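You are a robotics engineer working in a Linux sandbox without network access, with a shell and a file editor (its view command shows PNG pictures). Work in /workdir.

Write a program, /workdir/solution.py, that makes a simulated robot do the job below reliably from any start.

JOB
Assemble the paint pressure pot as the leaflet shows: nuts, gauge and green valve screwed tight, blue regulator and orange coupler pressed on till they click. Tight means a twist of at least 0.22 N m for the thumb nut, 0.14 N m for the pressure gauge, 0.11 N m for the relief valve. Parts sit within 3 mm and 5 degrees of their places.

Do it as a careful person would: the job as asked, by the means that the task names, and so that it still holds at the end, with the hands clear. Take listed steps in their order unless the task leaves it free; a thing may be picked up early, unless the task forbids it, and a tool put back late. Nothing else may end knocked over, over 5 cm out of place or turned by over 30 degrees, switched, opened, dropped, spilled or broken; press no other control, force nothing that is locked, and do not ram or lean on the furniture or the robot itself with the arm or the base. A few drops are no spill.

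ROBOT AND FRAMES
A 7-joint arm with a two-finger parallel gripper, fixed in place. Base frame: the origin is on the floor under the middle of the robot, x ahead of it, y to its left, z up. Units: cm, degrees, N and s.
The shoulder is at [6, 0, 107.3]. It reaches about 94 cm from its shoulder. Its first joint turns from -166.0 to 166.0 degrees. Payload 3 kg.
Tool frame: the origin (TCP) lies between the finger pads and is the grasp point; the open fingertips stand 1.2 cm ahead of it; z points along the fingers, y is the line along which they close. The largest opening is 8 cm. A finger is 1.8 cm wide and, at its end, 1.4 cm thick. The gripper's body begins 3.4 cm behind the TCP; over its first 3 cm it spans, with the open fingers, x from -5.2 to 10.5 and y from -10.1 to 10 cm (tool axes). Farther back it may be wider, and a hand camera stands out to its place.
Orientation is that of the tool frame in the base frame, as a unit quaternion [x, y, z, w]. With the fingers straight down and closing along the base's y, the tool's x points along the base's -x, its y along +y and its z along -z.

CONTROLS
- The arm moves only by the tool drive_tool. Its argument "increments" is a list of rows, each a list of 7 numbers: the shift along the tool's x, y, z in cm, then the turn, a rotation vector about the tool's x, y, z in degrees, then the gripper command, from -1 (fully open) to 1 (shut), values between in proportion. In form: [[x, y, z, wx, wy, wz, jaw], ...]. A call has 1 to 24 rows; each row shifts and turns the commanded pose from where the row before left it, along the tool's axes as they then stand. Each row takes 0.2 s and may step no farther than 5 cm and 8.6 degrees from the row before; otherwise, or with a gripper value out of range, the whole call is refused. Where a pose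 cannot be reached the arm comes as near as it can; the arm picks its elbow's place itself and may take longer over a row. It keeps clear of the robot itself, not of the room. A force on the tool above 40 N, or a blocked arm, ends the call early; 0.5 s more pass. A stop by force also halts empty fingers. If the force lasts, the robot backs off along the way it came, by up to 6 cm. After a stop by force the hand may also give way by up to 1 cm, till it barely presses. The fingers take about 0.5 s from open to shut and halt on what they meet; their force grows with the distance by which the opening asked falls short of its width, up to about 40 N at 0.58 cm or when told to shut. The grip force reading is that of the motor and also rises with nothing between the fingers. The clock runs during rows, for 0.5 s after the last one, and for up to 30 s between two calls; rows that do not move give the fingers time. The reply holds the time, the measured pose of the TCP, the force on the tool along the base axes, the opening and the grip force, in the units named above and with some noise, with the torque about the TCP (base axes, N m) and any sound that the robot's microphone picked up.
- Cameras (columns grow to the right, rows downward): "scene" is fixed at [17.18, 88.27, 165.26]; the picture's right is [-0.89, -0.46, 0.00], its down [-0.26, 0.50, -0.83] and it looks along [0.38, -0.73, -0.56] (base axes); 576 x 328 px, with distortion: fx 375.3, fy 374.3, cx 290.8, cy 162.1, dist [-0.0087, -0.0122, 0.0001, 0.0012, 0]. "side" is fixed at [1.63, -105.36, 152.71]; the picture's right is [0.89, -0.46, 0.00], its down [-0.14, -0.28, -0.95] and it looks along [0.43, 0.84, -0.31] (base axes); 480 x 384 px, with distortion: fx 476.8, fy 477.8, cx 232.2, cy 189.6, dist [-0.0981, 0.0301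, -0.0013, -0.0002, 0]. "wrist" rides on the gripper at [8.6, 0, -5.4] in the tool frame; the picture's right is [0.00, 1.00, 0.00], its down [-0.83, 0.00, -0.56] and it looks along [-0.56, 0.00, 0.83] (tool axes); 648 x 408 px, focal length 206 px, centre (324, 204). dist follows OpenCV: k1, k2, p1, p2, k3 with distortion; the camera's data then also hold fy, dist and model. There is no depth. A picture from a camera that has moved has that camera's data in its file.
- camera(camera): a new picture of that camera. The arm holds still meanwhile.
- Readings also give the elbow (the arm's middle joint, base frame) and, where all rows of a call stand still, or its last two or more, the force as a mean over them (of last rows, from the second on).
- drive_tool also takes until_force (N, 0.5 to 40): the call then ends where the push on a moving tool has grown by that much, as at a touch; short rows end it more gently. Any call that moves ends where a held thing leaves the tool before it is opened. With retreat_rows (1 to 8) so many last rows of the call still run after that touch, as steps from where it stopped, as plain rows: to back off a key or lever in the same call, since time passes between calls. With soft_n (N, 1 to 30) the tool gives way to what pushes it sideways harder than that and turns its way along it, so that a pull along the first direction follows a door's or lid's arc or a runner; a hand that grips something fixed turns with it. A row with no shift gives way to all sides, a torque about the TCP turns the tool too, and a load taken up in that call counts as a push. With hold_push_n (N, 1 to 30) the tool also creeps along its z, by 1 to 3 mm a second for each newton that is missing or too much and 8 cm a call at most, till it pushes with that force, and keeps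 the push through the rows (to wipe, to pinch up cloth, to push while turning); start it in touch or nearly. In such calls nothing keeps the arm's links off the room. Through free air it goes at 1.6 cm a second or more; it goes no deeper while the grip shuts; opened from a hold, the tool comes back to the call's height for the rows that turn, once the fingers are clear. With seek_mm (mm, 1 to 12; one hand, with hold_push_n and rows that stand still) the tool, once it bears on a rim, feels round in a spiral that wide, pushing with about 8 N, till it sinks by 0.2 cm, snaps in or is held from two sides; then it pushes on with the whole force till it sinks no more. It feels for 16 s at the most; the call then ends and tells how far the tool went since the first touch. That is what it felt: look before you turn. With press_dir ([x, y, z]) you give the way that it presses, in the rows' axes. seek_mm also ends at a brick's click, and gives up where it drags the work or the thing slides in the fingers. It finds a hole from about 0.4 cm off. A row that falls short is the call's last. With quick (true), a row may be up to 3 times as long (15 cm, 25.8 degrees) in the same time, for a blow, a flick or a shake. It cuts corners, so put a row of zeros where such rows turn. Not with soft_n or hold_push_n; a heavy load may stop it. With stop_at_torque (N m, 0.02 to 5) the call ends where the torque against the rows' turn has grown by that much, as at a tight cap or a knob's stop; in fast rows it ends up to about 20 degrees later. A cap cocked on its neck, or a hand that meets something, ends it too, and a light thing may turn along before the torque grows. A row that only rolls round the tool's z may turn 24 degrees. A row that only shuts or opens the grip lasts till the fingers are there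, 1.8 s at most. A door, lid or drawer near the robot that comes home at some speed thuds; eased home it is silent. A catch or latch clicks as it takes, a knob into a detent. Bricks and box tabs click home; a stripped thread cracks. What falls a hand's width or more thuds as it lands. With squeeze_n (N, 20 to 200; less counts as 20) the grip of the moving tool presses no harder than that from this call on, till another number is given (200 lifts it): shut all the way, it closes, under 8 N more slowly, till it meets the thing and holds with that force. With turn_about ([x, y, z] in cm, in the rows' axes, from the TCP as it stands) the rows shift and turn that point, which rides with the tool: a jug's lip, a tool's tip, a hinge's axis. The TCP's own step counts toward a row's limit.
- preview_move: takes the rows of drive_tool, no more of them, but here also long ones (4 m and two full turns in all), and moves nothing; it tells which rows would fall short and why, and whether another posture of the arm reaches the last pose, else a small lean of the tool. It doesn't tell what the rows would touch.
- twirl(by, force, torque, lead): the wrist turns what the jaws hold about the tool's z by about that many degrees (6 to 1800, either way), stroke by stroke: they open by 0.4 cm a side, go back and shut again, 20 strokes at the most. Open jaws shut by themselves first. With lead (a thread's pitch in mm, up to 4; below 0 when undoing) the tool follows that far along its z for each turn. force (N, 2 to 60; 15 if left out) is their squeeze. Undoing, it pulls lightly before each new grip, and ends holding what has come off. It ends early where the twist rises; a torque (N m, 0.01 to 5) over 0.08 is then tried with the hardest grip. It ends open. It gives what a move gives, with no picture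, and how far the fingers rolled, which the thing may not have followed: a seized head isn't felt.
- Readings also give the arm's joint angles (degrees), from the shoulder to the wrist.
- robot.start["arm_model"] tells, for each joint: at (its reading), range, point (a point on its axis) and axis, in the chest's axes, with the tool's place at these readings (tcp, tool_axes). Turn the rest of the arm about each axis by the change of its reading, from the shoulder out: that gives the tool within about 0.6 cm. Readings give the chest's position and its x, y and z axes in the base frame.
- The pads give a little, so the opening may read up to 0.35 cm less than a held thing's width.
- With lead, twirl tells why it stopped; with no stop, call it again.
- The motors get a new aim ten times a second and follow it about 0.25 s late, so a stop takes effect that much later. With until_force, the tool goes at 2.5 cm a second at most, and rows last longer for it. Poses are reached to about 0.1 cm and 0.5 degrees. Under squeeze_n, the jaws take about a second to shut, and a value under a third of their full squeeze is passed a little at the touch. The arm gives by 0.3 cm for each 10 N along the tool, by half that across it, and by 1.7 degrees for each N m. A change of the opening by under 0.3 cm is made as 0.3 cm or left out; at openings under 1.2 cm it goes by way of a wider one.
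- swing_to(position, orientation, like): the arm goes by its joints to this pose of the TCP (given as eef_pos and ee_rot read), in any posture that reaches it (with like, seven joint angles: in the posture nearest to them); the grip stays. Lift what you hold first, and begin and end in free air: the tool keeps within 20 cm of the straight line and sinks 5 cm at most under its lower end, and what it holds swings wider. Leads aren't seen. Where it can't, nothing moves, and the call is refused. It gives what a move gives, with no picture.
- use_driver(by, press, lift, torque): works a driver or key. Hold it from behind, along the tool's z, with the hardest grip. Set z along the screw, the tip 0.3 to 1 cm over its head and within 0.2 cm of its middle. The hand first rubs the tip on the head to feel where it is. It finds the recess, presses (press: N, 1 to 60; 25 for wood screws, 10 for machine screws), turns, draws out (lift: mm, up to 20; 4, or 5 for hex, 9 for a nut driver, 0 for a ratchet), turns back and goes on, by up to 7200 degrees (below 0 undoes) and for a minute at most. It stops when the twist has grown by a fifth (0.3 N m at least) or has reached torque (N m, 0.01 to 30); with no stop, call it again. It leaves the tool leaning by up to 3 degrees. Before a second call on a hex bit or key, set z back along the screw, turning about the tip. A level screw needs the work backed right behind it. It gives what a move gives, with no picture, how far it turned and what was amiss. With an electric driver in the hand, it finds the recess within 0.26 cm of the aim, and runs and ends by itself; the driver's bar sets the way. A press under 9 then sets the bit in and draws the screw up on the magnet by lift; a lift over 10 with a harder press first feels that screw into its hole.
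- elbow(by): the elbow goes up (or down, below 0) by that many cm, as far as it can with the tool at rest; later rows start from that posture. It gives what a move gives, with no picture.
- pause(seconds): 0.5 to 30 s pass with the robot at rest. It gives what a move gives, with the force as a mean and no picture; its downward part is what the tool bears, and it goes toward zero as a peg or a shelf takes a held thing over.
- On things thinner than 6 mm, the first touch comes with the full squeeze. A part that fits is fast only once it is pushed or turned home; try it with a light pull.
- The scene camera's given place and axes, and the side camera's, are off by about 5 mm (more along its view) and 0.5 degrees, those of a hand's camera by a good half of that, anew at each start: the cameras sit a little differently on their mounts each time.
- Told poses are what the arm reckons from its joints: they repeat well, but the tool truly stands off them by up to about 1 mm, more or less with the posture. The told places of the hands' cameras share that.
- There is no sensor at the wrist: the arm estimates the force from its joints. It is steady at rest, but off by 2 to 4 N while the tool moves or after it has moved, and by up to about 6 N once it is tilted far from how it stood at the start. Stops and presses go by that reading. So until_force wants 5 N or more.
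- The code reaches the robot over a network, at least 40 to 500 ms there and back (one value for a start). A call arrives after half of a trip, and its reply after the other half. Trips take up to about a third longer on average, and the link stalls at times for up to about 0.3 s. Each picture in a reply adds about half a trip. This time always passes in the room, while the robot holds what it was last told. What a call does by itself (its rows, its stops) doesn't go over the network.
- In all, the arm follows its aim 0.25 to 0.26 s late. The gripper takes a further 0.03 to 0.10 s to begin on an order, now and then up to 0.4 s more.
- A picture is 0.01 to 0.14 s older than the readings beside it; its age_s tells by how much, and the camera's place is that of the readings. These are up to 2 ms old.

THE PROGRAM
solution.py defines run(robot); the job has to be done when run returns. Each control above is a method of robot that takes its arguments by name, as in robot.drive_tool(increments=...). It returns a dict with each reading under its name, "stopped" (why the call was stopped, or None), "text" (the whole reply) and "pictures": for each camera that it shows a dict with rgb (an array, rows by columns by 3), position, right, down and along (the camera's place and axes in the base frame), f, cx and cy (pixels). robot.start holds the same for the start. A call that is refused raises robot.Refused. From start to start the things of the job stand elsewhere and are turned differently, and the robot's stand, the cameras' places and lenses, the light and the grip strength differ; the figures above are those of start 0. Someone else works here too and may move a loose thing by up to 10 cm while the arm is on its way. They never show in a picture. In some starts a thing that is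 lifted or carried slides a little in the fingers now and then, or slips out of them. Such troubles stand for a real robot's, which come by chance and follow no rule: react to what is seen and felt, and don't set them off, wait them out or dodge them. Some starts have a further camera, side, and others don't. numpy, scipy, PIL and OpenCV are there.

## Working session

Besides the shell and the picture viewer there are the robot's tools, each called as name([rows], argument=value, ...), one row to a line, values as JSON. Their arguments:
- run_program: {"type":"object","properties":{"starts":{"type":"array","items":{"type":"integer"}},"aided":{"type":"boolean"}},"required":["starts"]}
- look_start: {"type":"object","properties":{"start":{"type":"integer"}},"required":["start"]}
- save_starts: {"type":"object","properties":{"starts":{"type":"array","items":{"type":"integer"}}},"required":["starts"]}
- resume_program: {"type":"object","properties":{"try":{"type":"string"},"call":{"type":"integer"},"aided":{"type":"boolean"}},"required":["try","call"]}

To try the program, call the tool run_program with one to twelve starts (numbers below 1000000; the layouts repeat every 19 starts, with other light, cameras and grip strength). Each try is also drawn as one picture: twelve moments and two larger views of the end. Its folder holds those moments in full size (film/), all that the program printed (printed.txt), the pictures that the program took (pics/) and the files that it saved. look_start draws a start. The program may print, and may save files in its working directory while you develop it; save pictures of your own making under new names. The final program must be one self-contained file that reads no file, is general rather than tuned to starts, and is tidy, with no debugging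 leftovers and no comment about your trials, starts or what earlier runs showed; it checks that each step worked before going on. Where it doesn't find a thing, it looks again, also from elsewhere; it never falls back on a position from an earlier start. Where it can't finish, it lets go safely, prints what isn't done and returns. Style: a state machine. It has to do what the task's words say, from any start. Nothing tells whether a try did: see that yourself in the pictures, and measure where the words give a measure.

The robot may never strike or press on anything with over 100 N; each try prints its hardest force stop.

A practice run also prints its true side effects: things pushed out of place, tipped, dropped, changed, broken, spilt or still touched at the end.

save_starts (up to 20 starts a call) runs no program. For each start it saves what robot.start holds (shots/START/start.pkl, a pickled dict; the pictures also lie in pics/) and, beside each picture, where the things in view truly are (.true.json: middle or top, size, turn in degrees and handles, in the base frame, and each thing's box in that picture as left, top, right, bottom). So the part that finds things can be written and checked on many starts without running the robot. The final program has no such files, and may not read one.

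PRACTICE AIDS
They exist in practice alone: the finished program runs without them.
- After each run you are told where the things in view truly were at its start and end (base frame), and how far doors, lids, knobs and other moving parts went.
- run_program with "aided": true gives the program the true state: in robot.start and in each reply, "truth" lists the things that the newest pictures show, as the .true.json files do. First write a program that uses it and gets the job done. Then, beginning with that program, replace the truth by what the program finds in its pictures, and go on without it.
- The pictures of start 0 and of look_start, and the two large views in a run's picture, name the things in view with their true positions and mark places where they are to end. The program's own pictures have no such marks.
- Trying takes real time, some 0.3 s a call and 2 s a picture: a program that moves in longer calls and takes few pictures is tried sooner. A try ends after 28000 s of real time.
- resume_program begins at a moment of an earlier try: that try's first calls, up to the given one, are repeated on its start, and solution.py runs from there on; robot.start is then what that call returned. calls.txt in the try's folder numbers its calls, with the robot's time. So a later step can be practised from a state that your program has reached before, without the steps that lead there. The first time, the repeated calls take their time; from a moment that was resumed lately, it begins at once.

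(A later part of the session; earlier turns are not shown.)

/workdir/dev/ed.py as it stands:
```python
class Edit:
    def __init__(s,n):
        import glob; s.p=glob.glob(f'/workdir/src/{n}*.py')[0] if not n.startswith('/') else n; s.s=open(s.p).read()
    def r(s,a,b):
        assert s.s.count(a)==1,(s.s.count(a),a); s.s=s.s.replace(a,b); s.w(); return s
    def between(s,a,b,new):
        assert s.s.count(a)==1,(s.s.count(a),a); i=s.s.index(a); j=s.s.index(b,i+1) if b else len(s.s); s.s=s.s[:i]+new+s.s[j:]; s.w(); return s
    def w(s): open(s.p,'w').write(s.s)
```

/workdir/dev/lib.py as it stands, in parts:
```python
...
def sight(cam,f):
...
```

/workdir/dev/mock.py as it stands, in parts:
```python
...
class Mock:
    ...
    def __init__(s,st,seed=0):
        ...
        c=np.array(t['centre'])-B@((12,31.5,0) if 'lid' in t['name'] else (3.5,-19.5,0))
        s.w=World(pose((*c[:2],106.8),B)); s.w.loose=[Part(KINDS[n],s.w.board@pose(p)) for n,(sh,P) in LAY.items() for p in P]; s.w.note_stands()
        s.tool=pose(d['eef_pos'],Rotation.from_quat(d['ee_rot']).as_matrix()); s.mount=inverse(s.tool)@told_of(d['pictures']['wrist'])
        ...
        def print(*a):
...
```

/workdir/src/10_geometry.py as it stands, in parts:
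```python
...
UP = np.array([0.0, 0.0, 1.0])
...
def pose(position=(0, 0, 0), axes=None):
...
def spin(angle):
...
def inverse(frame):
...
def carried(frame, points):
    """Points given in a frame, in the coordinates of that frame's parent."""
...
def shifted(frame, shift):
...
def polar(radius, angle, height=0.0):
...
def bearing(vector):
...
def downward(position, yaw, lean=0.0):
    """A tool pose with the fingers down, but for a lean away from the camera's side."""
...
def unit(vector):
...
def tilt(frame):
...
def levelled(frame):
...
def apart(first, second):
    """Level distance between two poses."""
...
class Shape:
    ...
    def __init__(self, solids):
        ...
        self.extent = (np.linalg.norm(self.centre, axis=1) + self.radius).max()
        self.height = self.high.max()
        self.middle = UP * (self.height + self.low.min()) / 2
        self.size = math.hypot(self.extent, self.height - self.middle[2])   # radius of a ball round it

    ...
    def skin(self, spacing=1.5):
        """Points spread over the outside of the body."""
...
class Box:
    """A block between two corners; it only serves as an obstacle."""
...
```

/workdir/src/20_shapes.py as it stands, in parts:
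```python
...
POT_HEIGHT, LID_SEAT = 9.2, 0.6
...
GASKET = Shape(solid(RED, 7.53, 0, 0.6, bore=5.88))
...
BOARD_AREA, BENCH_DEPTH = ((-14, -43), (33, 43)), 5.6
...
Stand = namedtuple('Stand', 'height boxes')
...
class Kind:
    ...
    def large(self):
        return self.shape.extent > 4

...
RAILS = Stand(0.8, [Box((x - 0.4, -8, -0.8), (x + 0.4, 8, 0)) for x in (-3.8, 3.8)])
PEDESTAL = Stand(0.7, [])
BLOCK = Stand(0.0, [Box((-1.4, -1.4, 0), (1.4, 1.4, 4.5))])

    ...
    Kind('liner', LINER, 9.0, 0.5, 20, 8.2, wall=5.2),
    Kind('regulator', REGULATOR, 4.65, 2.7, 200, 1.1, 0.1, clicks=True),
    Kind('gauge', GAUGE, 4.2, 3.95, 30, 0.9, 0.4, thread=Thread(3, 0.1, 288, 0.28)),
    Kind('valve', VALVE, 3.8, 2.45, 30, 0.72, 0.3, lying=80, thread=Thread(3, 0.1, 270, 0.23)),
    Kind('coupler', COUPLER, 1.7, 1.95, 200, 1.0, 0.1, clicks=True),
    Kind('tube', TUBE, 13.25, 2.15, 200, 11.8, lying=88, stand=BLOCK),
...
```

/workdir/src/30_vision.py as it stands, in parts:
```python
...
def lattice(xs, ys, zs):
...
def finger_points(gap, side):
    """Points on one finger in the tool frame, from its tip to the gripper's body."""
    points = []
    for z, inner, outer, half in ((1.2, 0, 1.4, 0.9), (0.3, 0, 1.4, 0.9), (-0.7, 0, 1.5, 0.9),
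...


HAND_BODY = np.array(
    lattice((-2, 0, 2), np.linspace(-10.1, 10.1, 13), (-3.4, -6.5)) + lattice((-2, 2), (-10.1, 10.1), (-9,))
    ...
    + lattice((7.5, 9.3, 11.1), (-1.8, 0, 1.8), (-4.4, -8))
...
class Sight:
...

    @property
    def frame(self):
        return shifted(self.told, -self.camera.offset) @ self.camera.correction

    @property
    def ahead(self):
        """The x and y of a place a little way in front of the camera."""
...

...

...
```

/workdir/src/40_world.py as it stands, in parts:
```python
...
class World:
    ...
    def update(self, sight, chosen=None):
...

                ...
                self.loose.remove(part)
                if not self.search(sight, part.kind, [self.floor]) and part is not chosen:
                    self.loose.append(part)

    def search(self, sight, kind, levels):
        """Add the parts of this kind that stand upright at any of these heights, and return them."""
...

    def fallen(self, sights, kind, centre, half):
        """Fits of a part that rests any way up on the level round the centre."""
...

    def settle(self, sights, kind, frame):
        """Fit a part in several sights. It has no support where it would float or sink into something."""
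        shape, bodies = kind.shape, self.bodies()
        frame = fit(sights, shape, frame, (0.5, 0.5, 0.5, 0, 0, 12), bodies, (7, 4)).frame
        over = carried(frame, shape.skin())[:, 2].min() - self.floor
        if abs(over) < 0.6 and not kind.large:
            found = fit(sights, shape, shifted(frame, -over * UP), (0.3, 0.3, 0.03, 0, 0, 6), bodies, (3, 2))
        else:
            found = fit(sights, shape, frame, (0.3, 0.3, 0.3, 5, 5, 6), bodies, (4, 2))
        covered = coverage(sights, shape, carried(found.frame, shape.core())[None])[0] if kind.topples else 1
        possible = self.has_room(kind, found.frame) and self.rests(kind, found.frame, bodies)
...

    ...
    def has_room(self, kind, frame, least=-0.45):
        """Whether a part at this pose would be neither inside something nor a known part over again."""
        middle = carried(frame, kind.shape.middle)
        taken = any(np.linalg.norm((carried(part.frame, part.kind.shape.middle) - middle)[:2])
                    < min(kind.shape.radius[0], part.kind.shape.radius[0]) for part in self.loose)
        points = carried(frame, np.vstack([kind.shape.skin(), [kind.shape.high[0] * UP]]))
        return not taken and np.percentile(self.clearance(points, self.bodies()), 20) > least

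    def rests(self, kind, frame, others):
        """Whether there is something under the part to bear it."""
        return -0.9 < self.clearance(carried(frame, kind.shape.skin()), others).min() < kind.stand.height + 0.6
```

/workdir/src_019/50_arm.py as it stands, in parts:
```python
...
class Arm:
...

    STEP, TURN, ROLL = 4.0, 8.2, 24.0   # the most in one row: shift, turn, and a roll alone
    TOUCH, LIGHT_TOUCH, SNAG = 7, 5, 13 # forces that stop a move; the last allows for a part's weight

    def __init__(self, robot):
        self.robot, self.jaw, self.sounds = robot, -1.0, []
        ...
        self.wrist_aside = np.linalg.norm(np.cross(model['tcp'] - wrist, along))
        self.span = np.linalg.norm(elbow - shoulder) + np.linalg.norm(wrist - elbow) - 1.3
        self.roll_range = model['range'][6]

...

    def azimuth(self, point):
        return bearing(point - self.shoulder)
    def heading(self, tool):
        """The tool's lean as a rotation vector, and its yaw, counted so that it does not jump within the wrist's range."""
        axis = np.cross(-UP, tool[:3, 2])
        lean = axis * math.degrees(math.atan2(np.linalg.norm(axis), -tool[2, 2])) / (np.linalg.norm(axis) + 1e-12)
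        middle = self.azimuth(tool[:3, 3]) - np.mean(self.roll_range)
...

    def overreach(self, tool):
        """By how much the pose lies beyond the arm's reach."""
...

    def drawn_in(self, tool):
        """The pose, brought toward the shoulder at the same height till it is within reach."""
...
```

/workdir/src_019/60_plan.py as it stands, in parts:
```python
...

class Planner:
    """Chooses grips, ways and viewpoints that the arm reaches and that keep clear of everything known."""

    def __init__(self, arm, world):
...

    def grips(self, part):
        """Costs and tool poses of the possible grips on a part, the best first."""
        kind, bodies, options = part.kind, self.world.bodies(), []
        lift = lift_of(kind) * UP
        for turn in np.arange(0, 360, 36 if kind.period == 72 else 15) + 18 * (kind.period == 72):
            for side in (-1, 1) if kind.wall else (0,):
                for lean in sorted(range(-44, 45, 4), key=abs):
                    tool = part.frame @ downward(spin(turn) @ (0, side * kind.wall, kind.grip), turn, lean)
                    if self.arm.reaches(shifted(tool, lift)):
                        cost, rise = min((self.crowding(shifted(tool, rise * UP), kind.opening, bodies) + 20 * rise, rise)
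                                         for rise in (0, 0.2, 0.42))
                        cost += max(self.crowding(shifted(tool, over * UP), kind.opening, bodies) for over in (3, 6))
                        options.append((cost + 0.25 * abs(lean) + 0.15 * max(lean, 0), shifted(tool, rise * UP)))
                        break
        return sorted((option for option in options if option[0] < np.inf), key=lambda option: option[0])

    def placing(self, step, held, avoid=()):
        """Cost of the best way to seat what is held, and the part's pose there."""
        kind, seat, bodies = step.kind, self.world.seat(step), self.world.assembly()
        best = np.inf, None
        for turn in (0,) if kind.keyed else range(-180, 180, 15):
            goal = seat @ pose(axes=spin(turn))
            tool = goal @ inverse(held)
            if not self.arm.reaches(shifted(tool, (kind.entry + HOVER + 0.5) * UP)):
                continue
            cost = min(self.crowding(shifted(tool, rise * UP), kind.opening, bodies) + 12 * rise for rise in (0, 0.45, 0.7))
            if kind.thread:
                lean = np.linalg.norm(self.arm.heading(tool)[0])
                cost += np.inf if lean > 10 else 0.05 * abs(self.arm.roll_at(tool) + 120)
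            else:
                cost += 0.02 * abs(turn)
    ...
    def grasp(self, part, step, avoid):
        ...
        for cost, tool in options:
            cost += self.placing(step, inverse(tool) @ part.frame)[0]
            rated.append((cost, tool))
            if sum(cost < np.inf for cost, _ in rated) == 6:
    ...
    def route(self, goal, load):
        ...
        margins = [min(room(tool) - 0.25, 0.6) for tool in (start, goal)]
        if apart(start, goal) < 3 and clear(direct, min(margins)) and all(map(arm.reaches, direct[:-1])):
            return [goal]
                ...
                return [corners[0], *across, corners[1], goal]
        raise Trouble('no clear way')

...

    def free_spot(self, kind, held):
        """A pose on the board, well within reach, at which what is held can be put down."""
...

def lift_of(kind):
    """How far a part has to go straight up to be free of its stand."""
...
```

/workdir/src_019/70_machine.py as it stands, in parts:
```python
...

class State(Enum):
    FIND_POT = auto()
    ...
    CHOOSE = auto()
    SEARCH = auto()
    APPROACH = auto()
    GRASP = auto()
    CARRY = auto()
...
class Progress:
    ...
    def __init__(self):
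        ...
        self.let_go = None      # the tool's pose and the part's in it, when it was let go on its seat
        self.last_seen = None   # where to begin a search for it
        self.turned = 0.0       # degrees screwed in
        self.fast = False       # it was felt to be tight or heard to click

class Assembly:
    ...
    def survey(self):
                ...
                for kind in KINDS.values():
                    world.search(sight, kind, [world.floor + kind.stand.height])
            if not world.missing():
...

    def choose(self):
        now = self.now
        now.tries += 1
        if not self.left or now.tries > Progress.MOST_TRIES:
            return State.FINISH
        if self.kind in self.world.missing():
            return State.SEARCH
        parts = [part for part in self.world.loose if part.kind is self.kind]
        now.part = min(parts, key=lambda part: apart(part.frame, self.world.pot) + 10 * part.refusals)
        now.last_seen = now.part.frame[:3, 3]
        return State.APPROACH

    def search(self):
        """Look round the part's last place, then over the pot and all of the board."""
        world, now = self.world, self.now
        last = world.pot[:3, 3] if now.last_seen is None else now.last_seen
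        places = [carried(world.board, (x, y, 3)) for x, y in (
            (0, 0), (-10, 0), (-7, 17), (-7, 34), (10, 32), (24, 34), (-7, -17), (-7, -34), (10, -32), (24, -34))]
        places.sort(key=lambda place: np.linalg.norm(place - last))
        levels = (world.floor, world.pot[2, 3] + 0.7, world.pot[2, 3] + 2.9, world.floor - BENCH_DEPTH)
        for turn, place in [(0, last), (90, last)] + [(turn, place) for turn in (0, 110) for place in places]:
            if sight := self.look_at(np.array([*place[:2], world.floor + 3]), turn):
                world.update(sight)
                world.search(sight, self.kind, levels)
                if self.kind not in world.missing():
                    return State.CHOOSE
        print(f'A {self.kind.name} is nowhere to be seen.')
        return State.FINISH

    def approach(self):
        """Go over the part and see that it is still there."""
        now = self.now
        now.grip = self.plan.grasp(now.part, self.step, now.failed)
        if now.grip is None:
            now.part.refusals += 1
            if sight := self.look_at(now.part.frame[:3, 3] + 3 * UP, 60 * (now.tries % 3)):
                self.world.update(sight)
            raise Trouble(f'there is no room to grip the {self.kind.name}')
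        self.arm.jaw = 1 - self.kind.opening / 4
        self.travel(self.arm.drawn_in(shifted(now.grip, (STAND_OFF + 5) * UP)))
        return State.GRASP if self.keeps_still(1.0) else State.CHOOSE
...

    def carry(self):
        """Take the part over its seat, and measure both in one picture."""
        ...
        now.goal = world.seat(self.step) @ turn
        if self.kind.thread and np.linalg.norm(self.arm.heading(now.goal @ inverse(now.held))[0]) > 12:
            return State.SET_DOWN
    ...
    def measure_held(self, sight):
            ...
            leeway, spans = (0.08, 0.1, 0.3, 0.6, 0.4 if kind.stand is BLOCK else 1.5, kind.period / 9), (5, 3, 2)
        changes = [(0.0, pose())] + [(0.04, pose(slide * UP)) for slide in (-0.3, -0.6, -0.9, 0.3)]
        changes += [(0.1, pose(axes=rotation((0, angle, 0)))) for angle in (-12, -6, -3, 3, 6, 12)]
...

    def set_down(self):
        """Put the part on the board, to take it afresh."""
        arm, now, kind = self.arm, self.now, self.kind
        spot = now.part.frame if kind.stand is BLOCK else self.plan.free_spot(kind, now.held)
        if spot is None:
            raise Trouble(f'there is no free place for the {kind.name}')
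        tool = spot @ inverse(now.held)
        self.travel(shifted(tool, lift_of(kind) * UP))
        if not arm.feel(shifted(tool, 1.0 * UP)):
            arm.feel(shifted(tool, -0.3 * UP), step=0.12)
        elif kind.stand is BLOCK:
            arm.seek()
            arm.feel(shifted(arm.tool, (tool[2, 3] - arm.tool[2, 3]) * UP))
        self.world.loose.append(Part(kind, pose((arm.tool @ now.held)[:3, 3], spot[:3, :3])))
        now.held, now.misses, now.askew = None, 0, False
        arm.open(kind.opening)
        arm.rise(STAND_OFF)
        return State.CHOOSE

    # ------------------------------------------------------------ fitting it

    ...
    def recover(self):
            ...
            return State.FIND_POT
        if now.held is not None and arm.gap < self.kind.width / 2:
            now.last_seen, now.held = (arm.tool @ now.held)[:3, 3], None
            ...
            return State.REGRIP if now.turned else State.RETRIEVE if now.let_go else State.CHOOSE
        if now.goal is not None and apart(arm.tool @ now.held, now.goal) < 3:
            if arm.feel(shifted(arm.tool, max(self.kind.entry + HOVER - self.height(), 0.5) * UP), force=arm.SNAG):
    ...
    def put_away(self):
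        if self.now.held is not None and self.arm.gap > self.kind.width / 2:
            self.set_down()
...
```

```bash
cd /workdir; python3 - <<'E'
exec(open('/workdir/dev/ed.py').read())
s=Edit('20')
s.r("PEDESTAL = Stand(0.7, [])\n","PEDESTAL = Stand(0.7, [Box((-0.5, -0.5, -0.7), (0.5, 0.5, 0))])\nPEG = Stand(0.0, [Box((-0.2, -0.2, 0), (0.2, 0.2, 0.6))])\n")
s.r("4.65, 2.7, 200, 1.1, 0.1, clicks=True","4.65, 2.9, 200, 1.1, 0.1, stand=PEG, clicks=True")
s.r("0.9, 0.4, thread=","0.9, 0.4, stand=PEG, thread=")
s.r("lying=80, thread=","lying=80, stand=PEG, thread=")
s.r("1.0, 0.1, clicks=True","1.0, 0.1, stand=PEG, clicks=True")

w=Edit('40')
w.r("if not self.search(sight, part.kind, [self.floor]) and","if not self.search(sight, part.kind, self.floor) and")
w.between('    def search(self, sight','    def fallen(','''    def search(self, sight, kind, level):
        """Add the parts of this kind that stand upright at this height, and return them."""
        shape, known = kind.shape, len(self.loose)
        radii = (shape.bore[0] if shape is GASKET else 0, shape.radius[0])
        for place in spots(sight, (*sight.ahead, level + shape.high[0]), 30, shape.colour[0], radii, 8):
            frame = towards_red([sight], place) if kind.keyed else pose(place, self.board[:3, :3])
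            frame, others = shifted(frame, -shape.high[0] * UP), self.bodies()
            if (self.on_board(place) == (level >= self.floor) and self.in_view(sight, kind, frame, others)
                    and self.has_room(kind, frame, -1.0)):
                frame, support, _ = self.measure(sight, kind, frame, others)
                if support >= LEAST_SUPPORT + 0.1 and self.has_room(kind, frame) and self.rests(kind, frame, others):
                    self.loose.append(Part(kind, frame))
        return self.loose[known:]

    def search_lost(self, sight, kind, level):
        """Add, as doubtful parts, all that may be one of this kind and rests any way up at this height."""
        for part in self.search(sight, kind, level):
            part.sure = False
        for found in sorted(self.fallen([sight], kind, (*sight.ahead, level), 30), key=lambda found: -found.support):
            if found.support >= LEAST_SUPPORT and self.has_room(kind, found.frame):
                self.loose.append(Part(kind, found.frame, sure=False))

    def confirm(self, sights, part):
        """Settle from several close views how a doubtful part lies, or drop it."""
        kind, middle = part.kind, part.middle
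        self.loose.remove(part)
        sights = [sight for sight in sights if sight.sees(middle[None], self.bodies())[0]] or sights
        lowest = carried(part.frame, kind.shape.skin())[:, 2].min()
        level = self.floor if abs(lowest - self.floor) < 1.5 else lowest
        frame, support, _ = best_of([self.settle(sights, kind, part.frame),
                                     *self.fallen(sights, kind, (*middle[:2], level), kind.shape.size + 3)])
        if support >= LEAST_SUPPORT:
            if tilt(frame) < 10 and not kind.large:
                top = pose(kind.shape.high[0] * UP)
                frame = levelled(frame @ top) @ inverse(top)
            self.loose.append(Part(kind, frame, refusals=part.refusals))

''')
w.r("[0] if kind.topples else 1","[0] if tilt(found.frame) > 20 else 1")
w.r('''    @property
    def toppled(self):''','''    @property
    def middle(self):
        return carried(self.frame, self.kind.shape.middle)

    @property
    def toppled(self):''')
w.between('        middle = carried(frame, kind.shape.middle)\n        taken','        points = ','''        shape, bodies = kind.shape, self.bodies()
        taken = any(np.linalg.norm(carried(place, other.middle) - carried(frame, shape.middle))
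                    < 1.2 * min(shape.radius[0], other.radius[0])
                    for other, place in bodies if other is shape or not (other.large or shape.large))
''')
w.r("np.vstack([kind.shape.skin(), [kind.shape.high[0] * UP]]))\n        return not taken and np.percentile(self.clearance(points, self.bodies()), 20)","np.vstack([shape.skin(), [shape.high[0] * UP]]))\n        return not taken and np.percentile(self.clearance(points, bodies), 20)")
w.r("-0.9 < self.clearance","-1.2 < self.clearance")
Edit('10').r("        self.height = self.high.max()\n","        self.large = self.extent > 4\n        self.height = self.high.max()\n")
s.r("return self.shape.extent > 4","return self.shape.large")

a=Edit('50')
a.r("        self.span = np.linalg.norm(elbow - shoulder) + np.linalg.norm(wrist - elbow) - 1.3\n",
"        self.upper_arm, self.forearm = np.linalg.norm(elbow - shoulder), np.linalg.norm(wrist - elbow)\n")
a.between('    def overreach(','    def drawn_in(','''    def slant(self, tool):
        return 180 - tilt(tool)

    def wrist(self, tool):
        """From the shoulder to the middle of the wrist, at this pose."""
        along = tool[:3, 2]
        back = tool[:3, 3] - self.wrist_back * along - self.shoulder
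        return back - self.wrist_aside * unit(back - (back @ along) * along)

    def overreach(self, tool):
        """By how much the pose lies beyond the arm's reach."""
        return np.linalg.norm(self.wrist(tool)) - (self.upper_arm + self.forearm - 1.3)

    def bend(self, tool):
        """About how far the tool is bent against the line from the elbow to the wrist."""
        wrist = self.wrist(tool)
        length = np.linalg.norm(wrist)
        cosine = (self.forearm ** 2 + length ** 2 - self.upper_arm ** 2) / (2 * self.forearm * length)
        return math.degrees(math.acos(unit(wrist) @ tool[:3, 2]) - math.acos(min(cosine, 1)))

    def reaches(self, tool):
        return (self.slant(tool) <= self.MOST_SLANT + 0.5 and -44 <= self.overreach(tool) <= 0
                and -8 <= self.bend(tool) <= 150
                and self.roll_range[0] + 24 <= self.roll_at(tool) <= self.roll_range[1] - 24)

''')
a.r('''    STEP, TURN, ROLL = 4.0, 8.2, 24.0   # the most in one row: shift, turn, and a roll alone
    TOUCH, LIGHT_TOUCH, SNAG = 7, 5, 13 # forces that stop a move; the last allows for a part's weight
''','''    STEP, TURN, ROLL = 4.0, 8.2, 24.0       # the most in one row: shift, turn, and a roll alone
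    TOUCH, LIGHT_TOUCH, SNAG = 7, 5, 13     # forces that stop a move; the last allows for a part's weight
    MOST_SLANT = 56                         # of the tool against the vertical
''')
a.r('''    def azimuth(self, point):''','''    @property
    def empty(self):
        """Whether the jaws have closed on nothing."""
        return self.gap < 0.15

    def azimuth(self, point):''')
a.r("lean = axis * math.degrees(math.atan2(np.linalg.norm(axis), -tool[2, 2])) / (np.linalg.norm(axis) + 1e-12)","lean = unit(axis) * math.degrees(math.atan2(np.linalg.norm(axis), -tool[2, 2]))")
a.r('''"""The tool's lean as a rotation vector, and its yaw, counted so that it does not jump within the wrist's range."""''','''"""The tool's lean as a rotation vector, and its yaw, which does not jump within the wrist's range."""''')

p=Edit('60')
p.between('    def grips(self','    def placing(','''    def grips(self, part):
        """Costs and tool poses of the possible grips on a part, each along its axis as nearly as can be."""
        kind, frame, bodies, options = part.kind, part.frame, self.world.bodies(), []
        if abs(frame[2, 2]) < 0.95:
            turns = bearing(frame[2]) + np.array([0, 180])      # the jaws close on the level
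        else:
            turns = np.arange(kind.period / 4, 360, kind.period / 2) if kind.period == 72 else np.arange(0, 360, 15)
        most = 44 + 4 * round(tilt(frame) / 4)
        for turn, side in itertools.product(turns, (-1, 1) if kind.wall else (0,)):
            for lean in sorted(range(-most, most + 1, 4), key=abs):
                tool = frame @ downward(spin(turn) @ (0, side * kind.wall, kind.grip), turn, lean)
                if self.arm.reaches(tool) and self.arm.reaches(shifted(tool, lift_of(kind) * UP)):
                    cost, tool = self.reach_in(part, tool, bodies)
                    if cost < np.inf:
                        options.append((cost + 0.25 * abs(lean) + 0.15 * max(lean, 0), tool))
                        break
        return options

    def reach_in(self, part, tool, bodies):
        """Cost of bringing the open hand to a grip, and that grip, raised if the fingertips need it."""
        kind = part.kind
        cost = max(self.crowding(shifted(tool, back * part.way), kind.opening, bodies) for back in (3, 6))
        if cost == np.inf:
            return cost, tool
        foot = min(carried(part.frame, kind.shape.skin())[:, 2].min(), part.frame[2, 3])
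        needed = foot + 0.12 - carried(tool, finger_points(0, 1))[:, 2].min()
        return min(((cost + self.crowding(shifted(tool, rise * UP), kind.opening, bodies) + 20 * min(rise, 0.5),
                     shifted(tool, rise * UP)) for rise in {0, 0.2, 0.42, max(needed, 0)}), key=cheapest)

''')
p.r('''

class Planner:''','''

def cheapest(option):
    return option[0]


class Planner:''')
p.r('''                lean = np.linalg.norm(self.arm.heading(tool)[0])
                cost += np.inf if lean > 10 else''','''                cost += np.inf if self.arm.slant(tool) > 10 else''')
p.s=p.s.replace("key=lambda option: option[0]","key=cheapest"); p.w()
p.r('''            cost += self.placing(step, inverse(tool) @ part.frame)[0]
''','''            cost += self.placing(step, inverse(tool) @ part.frame)[0]
''')
p.between('    def free_spot(','def lift_of(','''    def righted(self, kind, held):
        """The tool pose that puts what is held on a level floor at the origin, as upright as the hand allows."""
        points, options = np.vstack([carried(held, kind.shape.skin()), finger_points(0, 1)]), []
        for lean in range(-Arm.MOST_SLANT, Arm.MOST_SLANT + 1, 2):
            tool = downward((0, 0, 0), 0, lean)
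            tool[:3, 3] = -np.array([*carried(tool @ held, kind.shape.middle)[:2], carried(tool, points)[:, 2].min()])
            if carried(tool, HAND_BODY)[:, 2].min() > 1.0:
                options.append((tilt(tool @ held), tool))
        return min(options, key=cheapest)[1]

    def free_places(self, kind):
        """Places on the board that have room for a part and lie well within reach, the nearest first."""
        arm, world, bodies = self.arm, self.world, self.world.bodies()
        if kind.stand is BLOCK and world.block is not None:
            yield world.block
            return

        def cost(place):
            upright = downward(place + (kind.grip + lift_of(kind)) * UP, arm.azimuth(place))
            return apart(pose(place), arm.tool) + 5 * max(arm.overreach(upright) + 2, 0)

        column = [polar(radius, angle, height) for radius in np.linspace(0, kind.shape.extent, 4)
                  for angle in range(0, 360, 30) for height in (2.6, 9)]
        places = carried(world.board, lattice(*(np.arange(low, high, 2) for low, high in zip(*BOARD_AREA)), [0]))
        for place in sorted((place for place in places if world.on_board(place, kind.shape.extent + 3)), key=cost):
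            if world.clearance(place + column, bodies).min() > 2.5:
                yield place

    def free_spot(self, kind, held):
        """A tool pose at which what is held can be put down; None if there is none."""
        arm, bodies, righted = self.arm, self.world.bodies(), self.righted(kind, held)
        for place in self.free_places(kind):
            options = []
            for turn in range(-180, 180, 15):
                tool = pose(place, spin(arm.heading(arm.tool)[1] + turn)) @ righted
                if arm.reaches(tool) and arm.reaches(shifted(tool, lift_of(kind) * UP)):
                    cost = max(self.crowding(shifted(tool, over * UP), kind.opening, bodies) for over in (0.15, 4, 8))
                    options.append((cost + 0.02 * abs(turn), tool))
            cost, tool = min(options, key=cheapest, default=(np.inf, None))
            if cost < np.inf:
                return tool
        return None


''')
p.between("        if apart(start, goal) < 3 and","        raise Trouble('no clear way')",'''        if apart(start, goal) < 4 and clear(direct, min(margins)) and all(map(arm.reaches, direct[:-1])):
            return [goal]
        hang = max(tool[2, 3] - carried(tool, points)[:, 2].min() for tool in (start, goal))
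        heights = max(start[2, 3], goal[2, 3], world.floor + hang + 6.5) + np.arange(0, 24, 1.5)
        for aside, height in itertools.product((0, 4, 8), heights):     # aside: out from under the pot's flange
            out = shifted(start, polar(aside, bearing(start[:3, 3] - world.pot[:3, 3])))
            corners = [arm.drawn_in(shifted(tool, (height - tool[2, 3]) * UP)) for tool in (out, goal)]
            across = [arm.drawn_in(tool) for tool in [corners[0], *arm.between(*corners, 0.9 * arm.STEP)]]
            if (clear(arm.between(start, out, 2.0) + arm.between(out, corners[0], 2.0), margins[0])
                    and clear(arm.between(corners[1], goal, 2.0), margins[1]) and clear(across, 1.5)):
                return [out] * bool(aside) + [corners[0], *across, corners[1], goal]
''')

m=Edit('70')
m.r("    SEARCH = auto()\n","    SEARCH = auto()\n    EXAMINE = auto()\n")
m.r('''        self.last_seen = None   # where to begin a search for it
''','''        self.last_seen = None   # where to begin a search for it
        self.views = None       # the views that are left of that search
''')
m.r("world.search(sight, kind, [world.floor + kind.stand.height])","world.search(sight, kind, world.floor + kind.stand.height)")
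m.between('    def choose(self):','    def carry(self):','''    def choose(self):
        now, world = self.now, self.world
        if not self.left or now.tries > Progress.MOST_TRIES:
            return State.FINISH
        if self.kind in world.missing():
            return State.SEARCH
        now.part = min((part for part in world.loose if part.kind is self.kind),
                       key=lambda part: (part.sure, apart(part.frame, world.pot) + 10 * part.refusals))
        if not now.part.sure:
            return State.EXAMINE
        now.tries, now.last_seen, now.views = now.tries + 1, now.part.middle, None
        return State.APPROACH

    def search(self):
        """Look round the part's last place, then over the pot and all of the board, at last on the bench too."""
        world, now = self.world, self.now
        if now.views is None:
            last = world.pot[:3, 3] if now.last_seen is None else now.last_seen
            places = sorted(carried(world.board, SEARCH_PLACES), key=lambda place: np.linalg.norm(place - last))
            now.views = [(0, last), (90, last), *itertools.product((0, 110), places)]
        while now.views:
            turn, place = now.views.pop(0)
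            if sight := self.look_at(np.array([*place[:2], world.floor + 3]), turn):
                world.update(sight)
                for level in LEVELS + (-BENCH_DEPTH,) * (turn > 90):
                    world.search_lost(sight, self.kind, world.floor + level)
                if self.kind not in world.missing():
                    return State.CHOOSE
        print(f'A {self.kind.name} is nowhere to be seen.')
        return State.FINISH

    def examine(self):
        """Look at a doubtful part from three sides."""
        part = self.now.part
        views = (self.look_at(part.middle, turn) for turn in (0, 75, -70, 150, 35))
        sights = list(itertools.islice(filter(None, views), 3))
        if sights:
            self.world.confirm(sights, part)
        else:
            self.world.loose.remove(part)
        return State.CHOOSE

    def approach(self):
        """Go over the part and see that it is still there."""
        now = self.now
        now.grip = self.plan.grasp(now.part, self.step, now.failed)
        if now.grip is None:
            now.part.refusals += 1
            raise Trouble(f'there is no room to grip the {self.kind.name}')
        self.arm.jaw = 1 - self.kind.opening / 4
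        now.failed.append(now.grip)
        self.travel(self.arm.drawn_in(shifted(now.grip, (STAND_OFF + 5) * now.part.way)))
        now.failed.pop()
        return State.GRASP if self.keeps_still(1.0) else State.CHOOSE

    def keeps_still(self, limit):
        """Look at the chosen part, and move the grip with it. False if it is gone or the grip no longer suits."""
        now, before = self.now, self.now.part.frame
        self.world.update(self.look(), now.part)
        if now.part not in self.world.loose or np.abs(now.part.frame - before)[:3, 3].max() > limit:
            return False
        now.grip = now.part.frame @ inverse(before) @ now.grip
        return self.plan.crowding(shifted(now.grip, 0.1 * UP), self.kind.opening, self.world.bodies()) < np.inf

    def grasp(self):
        arm, now, kind, part = self.arm, self.now, self.kind, self.now.part
        now.failed.append(now.grip)
        self.travel(shifted(now.grip, STAND_OFF * part.way))
        if not self.keeps_still(0.8):
            return State.CHOOSE
        if arm.feel(shifted(now.grip, 2.5 * part.way), shifted(now.grip, 0.6 * part.way)):
            raise Trouble('the fingers met something')
        if arm.feel(now.grip, step=0.15):
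            arm.move(shifted(arm.tool, 0.1 * UP))
        self.take_hold(kind.squeeze)
        held = inverse(arm.tool) @ part.frame
        held[1, 3] = (inverse(now.grip) @ part.frame)[1, 3]     # the jaws centre what they close on
        snagged = arm.feel(shifted(arm.tool, lift_of(kind) * UP), force=arm.SNAG)
        if snagged or arm.gap < kind.width - 0.45:
            if not arm.empty:
                arm.feel(now.grip, step=0.3)
            raise Trouble(f'the {kind.name} did not come up with the hand')
        now.failed.pop()
        self.world.loose.remove(part)
        now.held, now.misses, now.askew = held, 0, part.toppled and kind.stand is not BLOCK
        return State.SET_DOWN if now.askew else State.CARRY

''')
m.r("np.linalg.norm(self.arm.heading(now.goal @ inverse(now.held))[0]) > 12","self.arm.slant(now.goal @ inverse(now.held)) > 12")
m.r("for slide in (-0.3, -0.6, -0.9, 0.3)]","for slide in np.arange(0.3, -min(1 + kind.grip / 10, 2.3), -0.3)]")
m.between('    def set_down(self):','    # ------------------------------------------------------------ fitting it','''    def set_down(self):
        """Put the part on the board, to take it afresh."""
        arm, now, kind = self.arm, self.now, self.kind
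        tool = self.plan.free_spot(kind, now.held)
        if tool is None:
            raise Trouble(f'there is no free place for the {kind.name}')
        self.travel(shifted(tool, lift_of(kind) * UP))
        if not arm.feel(shifted(tool, 1.0 * UP)):
            arm.feel(shifted(tool, -0.3 * UP), step=0.12, force=arm.LIGHT_TOUCH)
        elif kind.stand is BLOCK:
            arm.seek()
            arm.feel(shifted(arm.tool, (tool[2, 3] - arm.tool[2, 3]) * UP))
        now.part, now.held = Part(kind, arm.tool @ now.held, sure=False), None
        now.last_seen = now.part.middle
        self.world.loose.append(now.part)
        arm.open(kind.opening)
        arm.feel(shifted(arm.tool, STAND_OFF * now.part.way))
        return State.CHOOSE

''')
m.between("        if now.held is not None and arm.gap < self.kind.width / 2:","        if now.goal is not None and apart(arm.tool @ now.held",'''        dropped = now.held is not None and arm.empty
        if dropped:
            now.last_seen, now.held = carried(arm.tool @ now.held, self.kind.shape.middle), None
        if now.held is None:
            if now.part:
                now.part.sure = False
            arm.open(self.kind.opening)
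            arm.rise(STAND_OFF)
            if dropped and not (self.kind.thread or self.kind.clicks):
                if apart(pose(now.last_seen), self.world.seat(self.step)) < 4:
                    return State.VERIFY     # it may have fallen into place
            return State.REGRIP if now.turned else State.RETRIEVE if now.let_go else State.CHOOSE
''')
m.r("self.now.held is not None and self.arm.gap > self.kind.width / 2","self.now.held is not None and not self.arm.empty")
m.r('''class State(Enum):''','''LEVELS = (0.0, POT_HEIGHT + 0.7, POT_HEIGHT + 2.9)      # over the board, at which a dropped part may come to rest
SEARCH_PLACES = [(0, 0, 0), (-10, 0, 0)] + [(x, side * y, 0) for x, y in ((-7, 17), (-7, 34), (10, 32), (24, 34))
                                            for side in (-1, 1)]


class State(Enum):''')
E
sed -i 's/s.w.note_stands()/s.w.note_stands()/' dev/mock.py; cat dev/mockall.sh; python3 dev/mock.py 0,6 2>&1 | tail -20; bash dev/lg.sh 019_start58 57 62 M
```

```text
cd /workdir; export OMP_NUM_THREADS=1 OPENBLAS_NUM_THREADS=1
timeout 570 python3 -u dev/mock.py ${2:-0,1,2,3,4,5,6,7,8} $1 > /tmp/m1.txt 2>&1 &
timeout 570 python3 -u dev/mock.py ${3:-9,10,11,12,13,14,15,16,17,18} $1 > /tmp/m2.txt 2>&1; wait
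cat /tmp/m1.txt /tmp/m2.txt | awk '{k=$1 $2; if($1=="[NEAR]"){k=$1}; if(k!=p||$1=="=="){print}; p=k}' | cut -c1-150 | tr '\n' '|' | sed 's/|== /\n/g; s/The pot is assembled./OK/g'
== layout 0
The pot is assembled.
sim 949 calls 389 pics 65 real 60 off []
== layout 6
The pot is assembled.
sim 946 calls 391 pics 65 real 62 off []
part True [72.46 43.02 97.49] yaw .4 tilt .0 | -T [-.04 .02 -.1] yaw .4 true tilt 0
#58 n7 d[.47 -.05 3.3] uf=7 -> [72.45 42.97 102.17] F [.7 -.2 -1.8] M [.05 .25 .1] gap 4.49 J7 -31.4
#59 n4 d[.03 .02 .58] uf=7 -> [72.51 42.99 101.64] F [.5 .2 -.6] M [-.01 .15 .26] gap 4.49 J7 -31.5
#60 n1 sq=200 -> [72.46 42.96 101.67] F [.9 .4 -1.0] M [.11 .08 .26] gap 3.06 J7 -31.1 stopped in row 1: the force on the tool passed its limit at 40 N (the readings are from after the stop); the commanded pose is now the measured
#61 n8 d[-.55 -.01 -3.96] uf=13 -> [72.48 42.95 105.67] F [.2 .1 -7.3] M [-.06 .14 -.18] gap 2.94 J7 -30.4
== carry lid on red hole over the pin
#62 n16 d[31.69 -5.34 -13.94] -> [60.36 11.5 115.16] F [.5 1.2 -7.2] M [-.08 .26 -.06] gap 2.94 J7 -51.3
```

```bash
cd /workdir; ls; wc -l src/*; ls dev; cat dev/build.py
```

```text
dev
pics
runs
shots
solution.py
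src
src_019
start0
v
  199 src/10_geometry.py
  124 src/20_shapes.py
  343 src/30_vision.py
  213 src/40_world.py
  145 src/50_arm.py
  183 src/60_plan.py
  572 src/70_machine.py
 1779 total
base.py
build.py
cal0.py
cal015.pkl
colours.pkl
data.py
ed.py
k0.npy
lg.sh
lib.py
m1.py
m2.py
meas.py
mock.py
mockall.sh
mont.py
pk.py
stats.py
t1.py
t10.py
t2.py
t3.py
t4.py
t5.py
t6.py
t7.py
t8.py
t9.py
t_cal.py
t_dim.py
t_hand.py
t_liner.py
t_liner2.py
t_search.py
t_survey.py
t_w.py
t_wb.py
topple.py
trace.py
"""build.py [final | dev | resume RUN CALL]"""
import sys,glob,pickle,base64
src=''.join(open(f).read() for f in sorted(glob.glob('/workdir/src/[0-8]*.py')))
if sys.argv[1]!='final':
    t=open('/workdir/dev/trace.py').read()
    if sys.argv[1]=='resume':
        P=pickle.load(open(f'/workdir/runs/{sys.argv[2]}/points.pkl','rb')); print({k:v['done'] for k,v in P.items()})
        t=t.replace('RESUME = None','RESUME = %r'%base64.b64encode(pickle.dumps(P[int(sys.argv[3])])))
    src+=t
else: src=src.rstrip()+'\n'
open('/workdir/solution.py','w').write(src); compile(src,'s','exec'); print(len(src.splitlines()),'lines')
```

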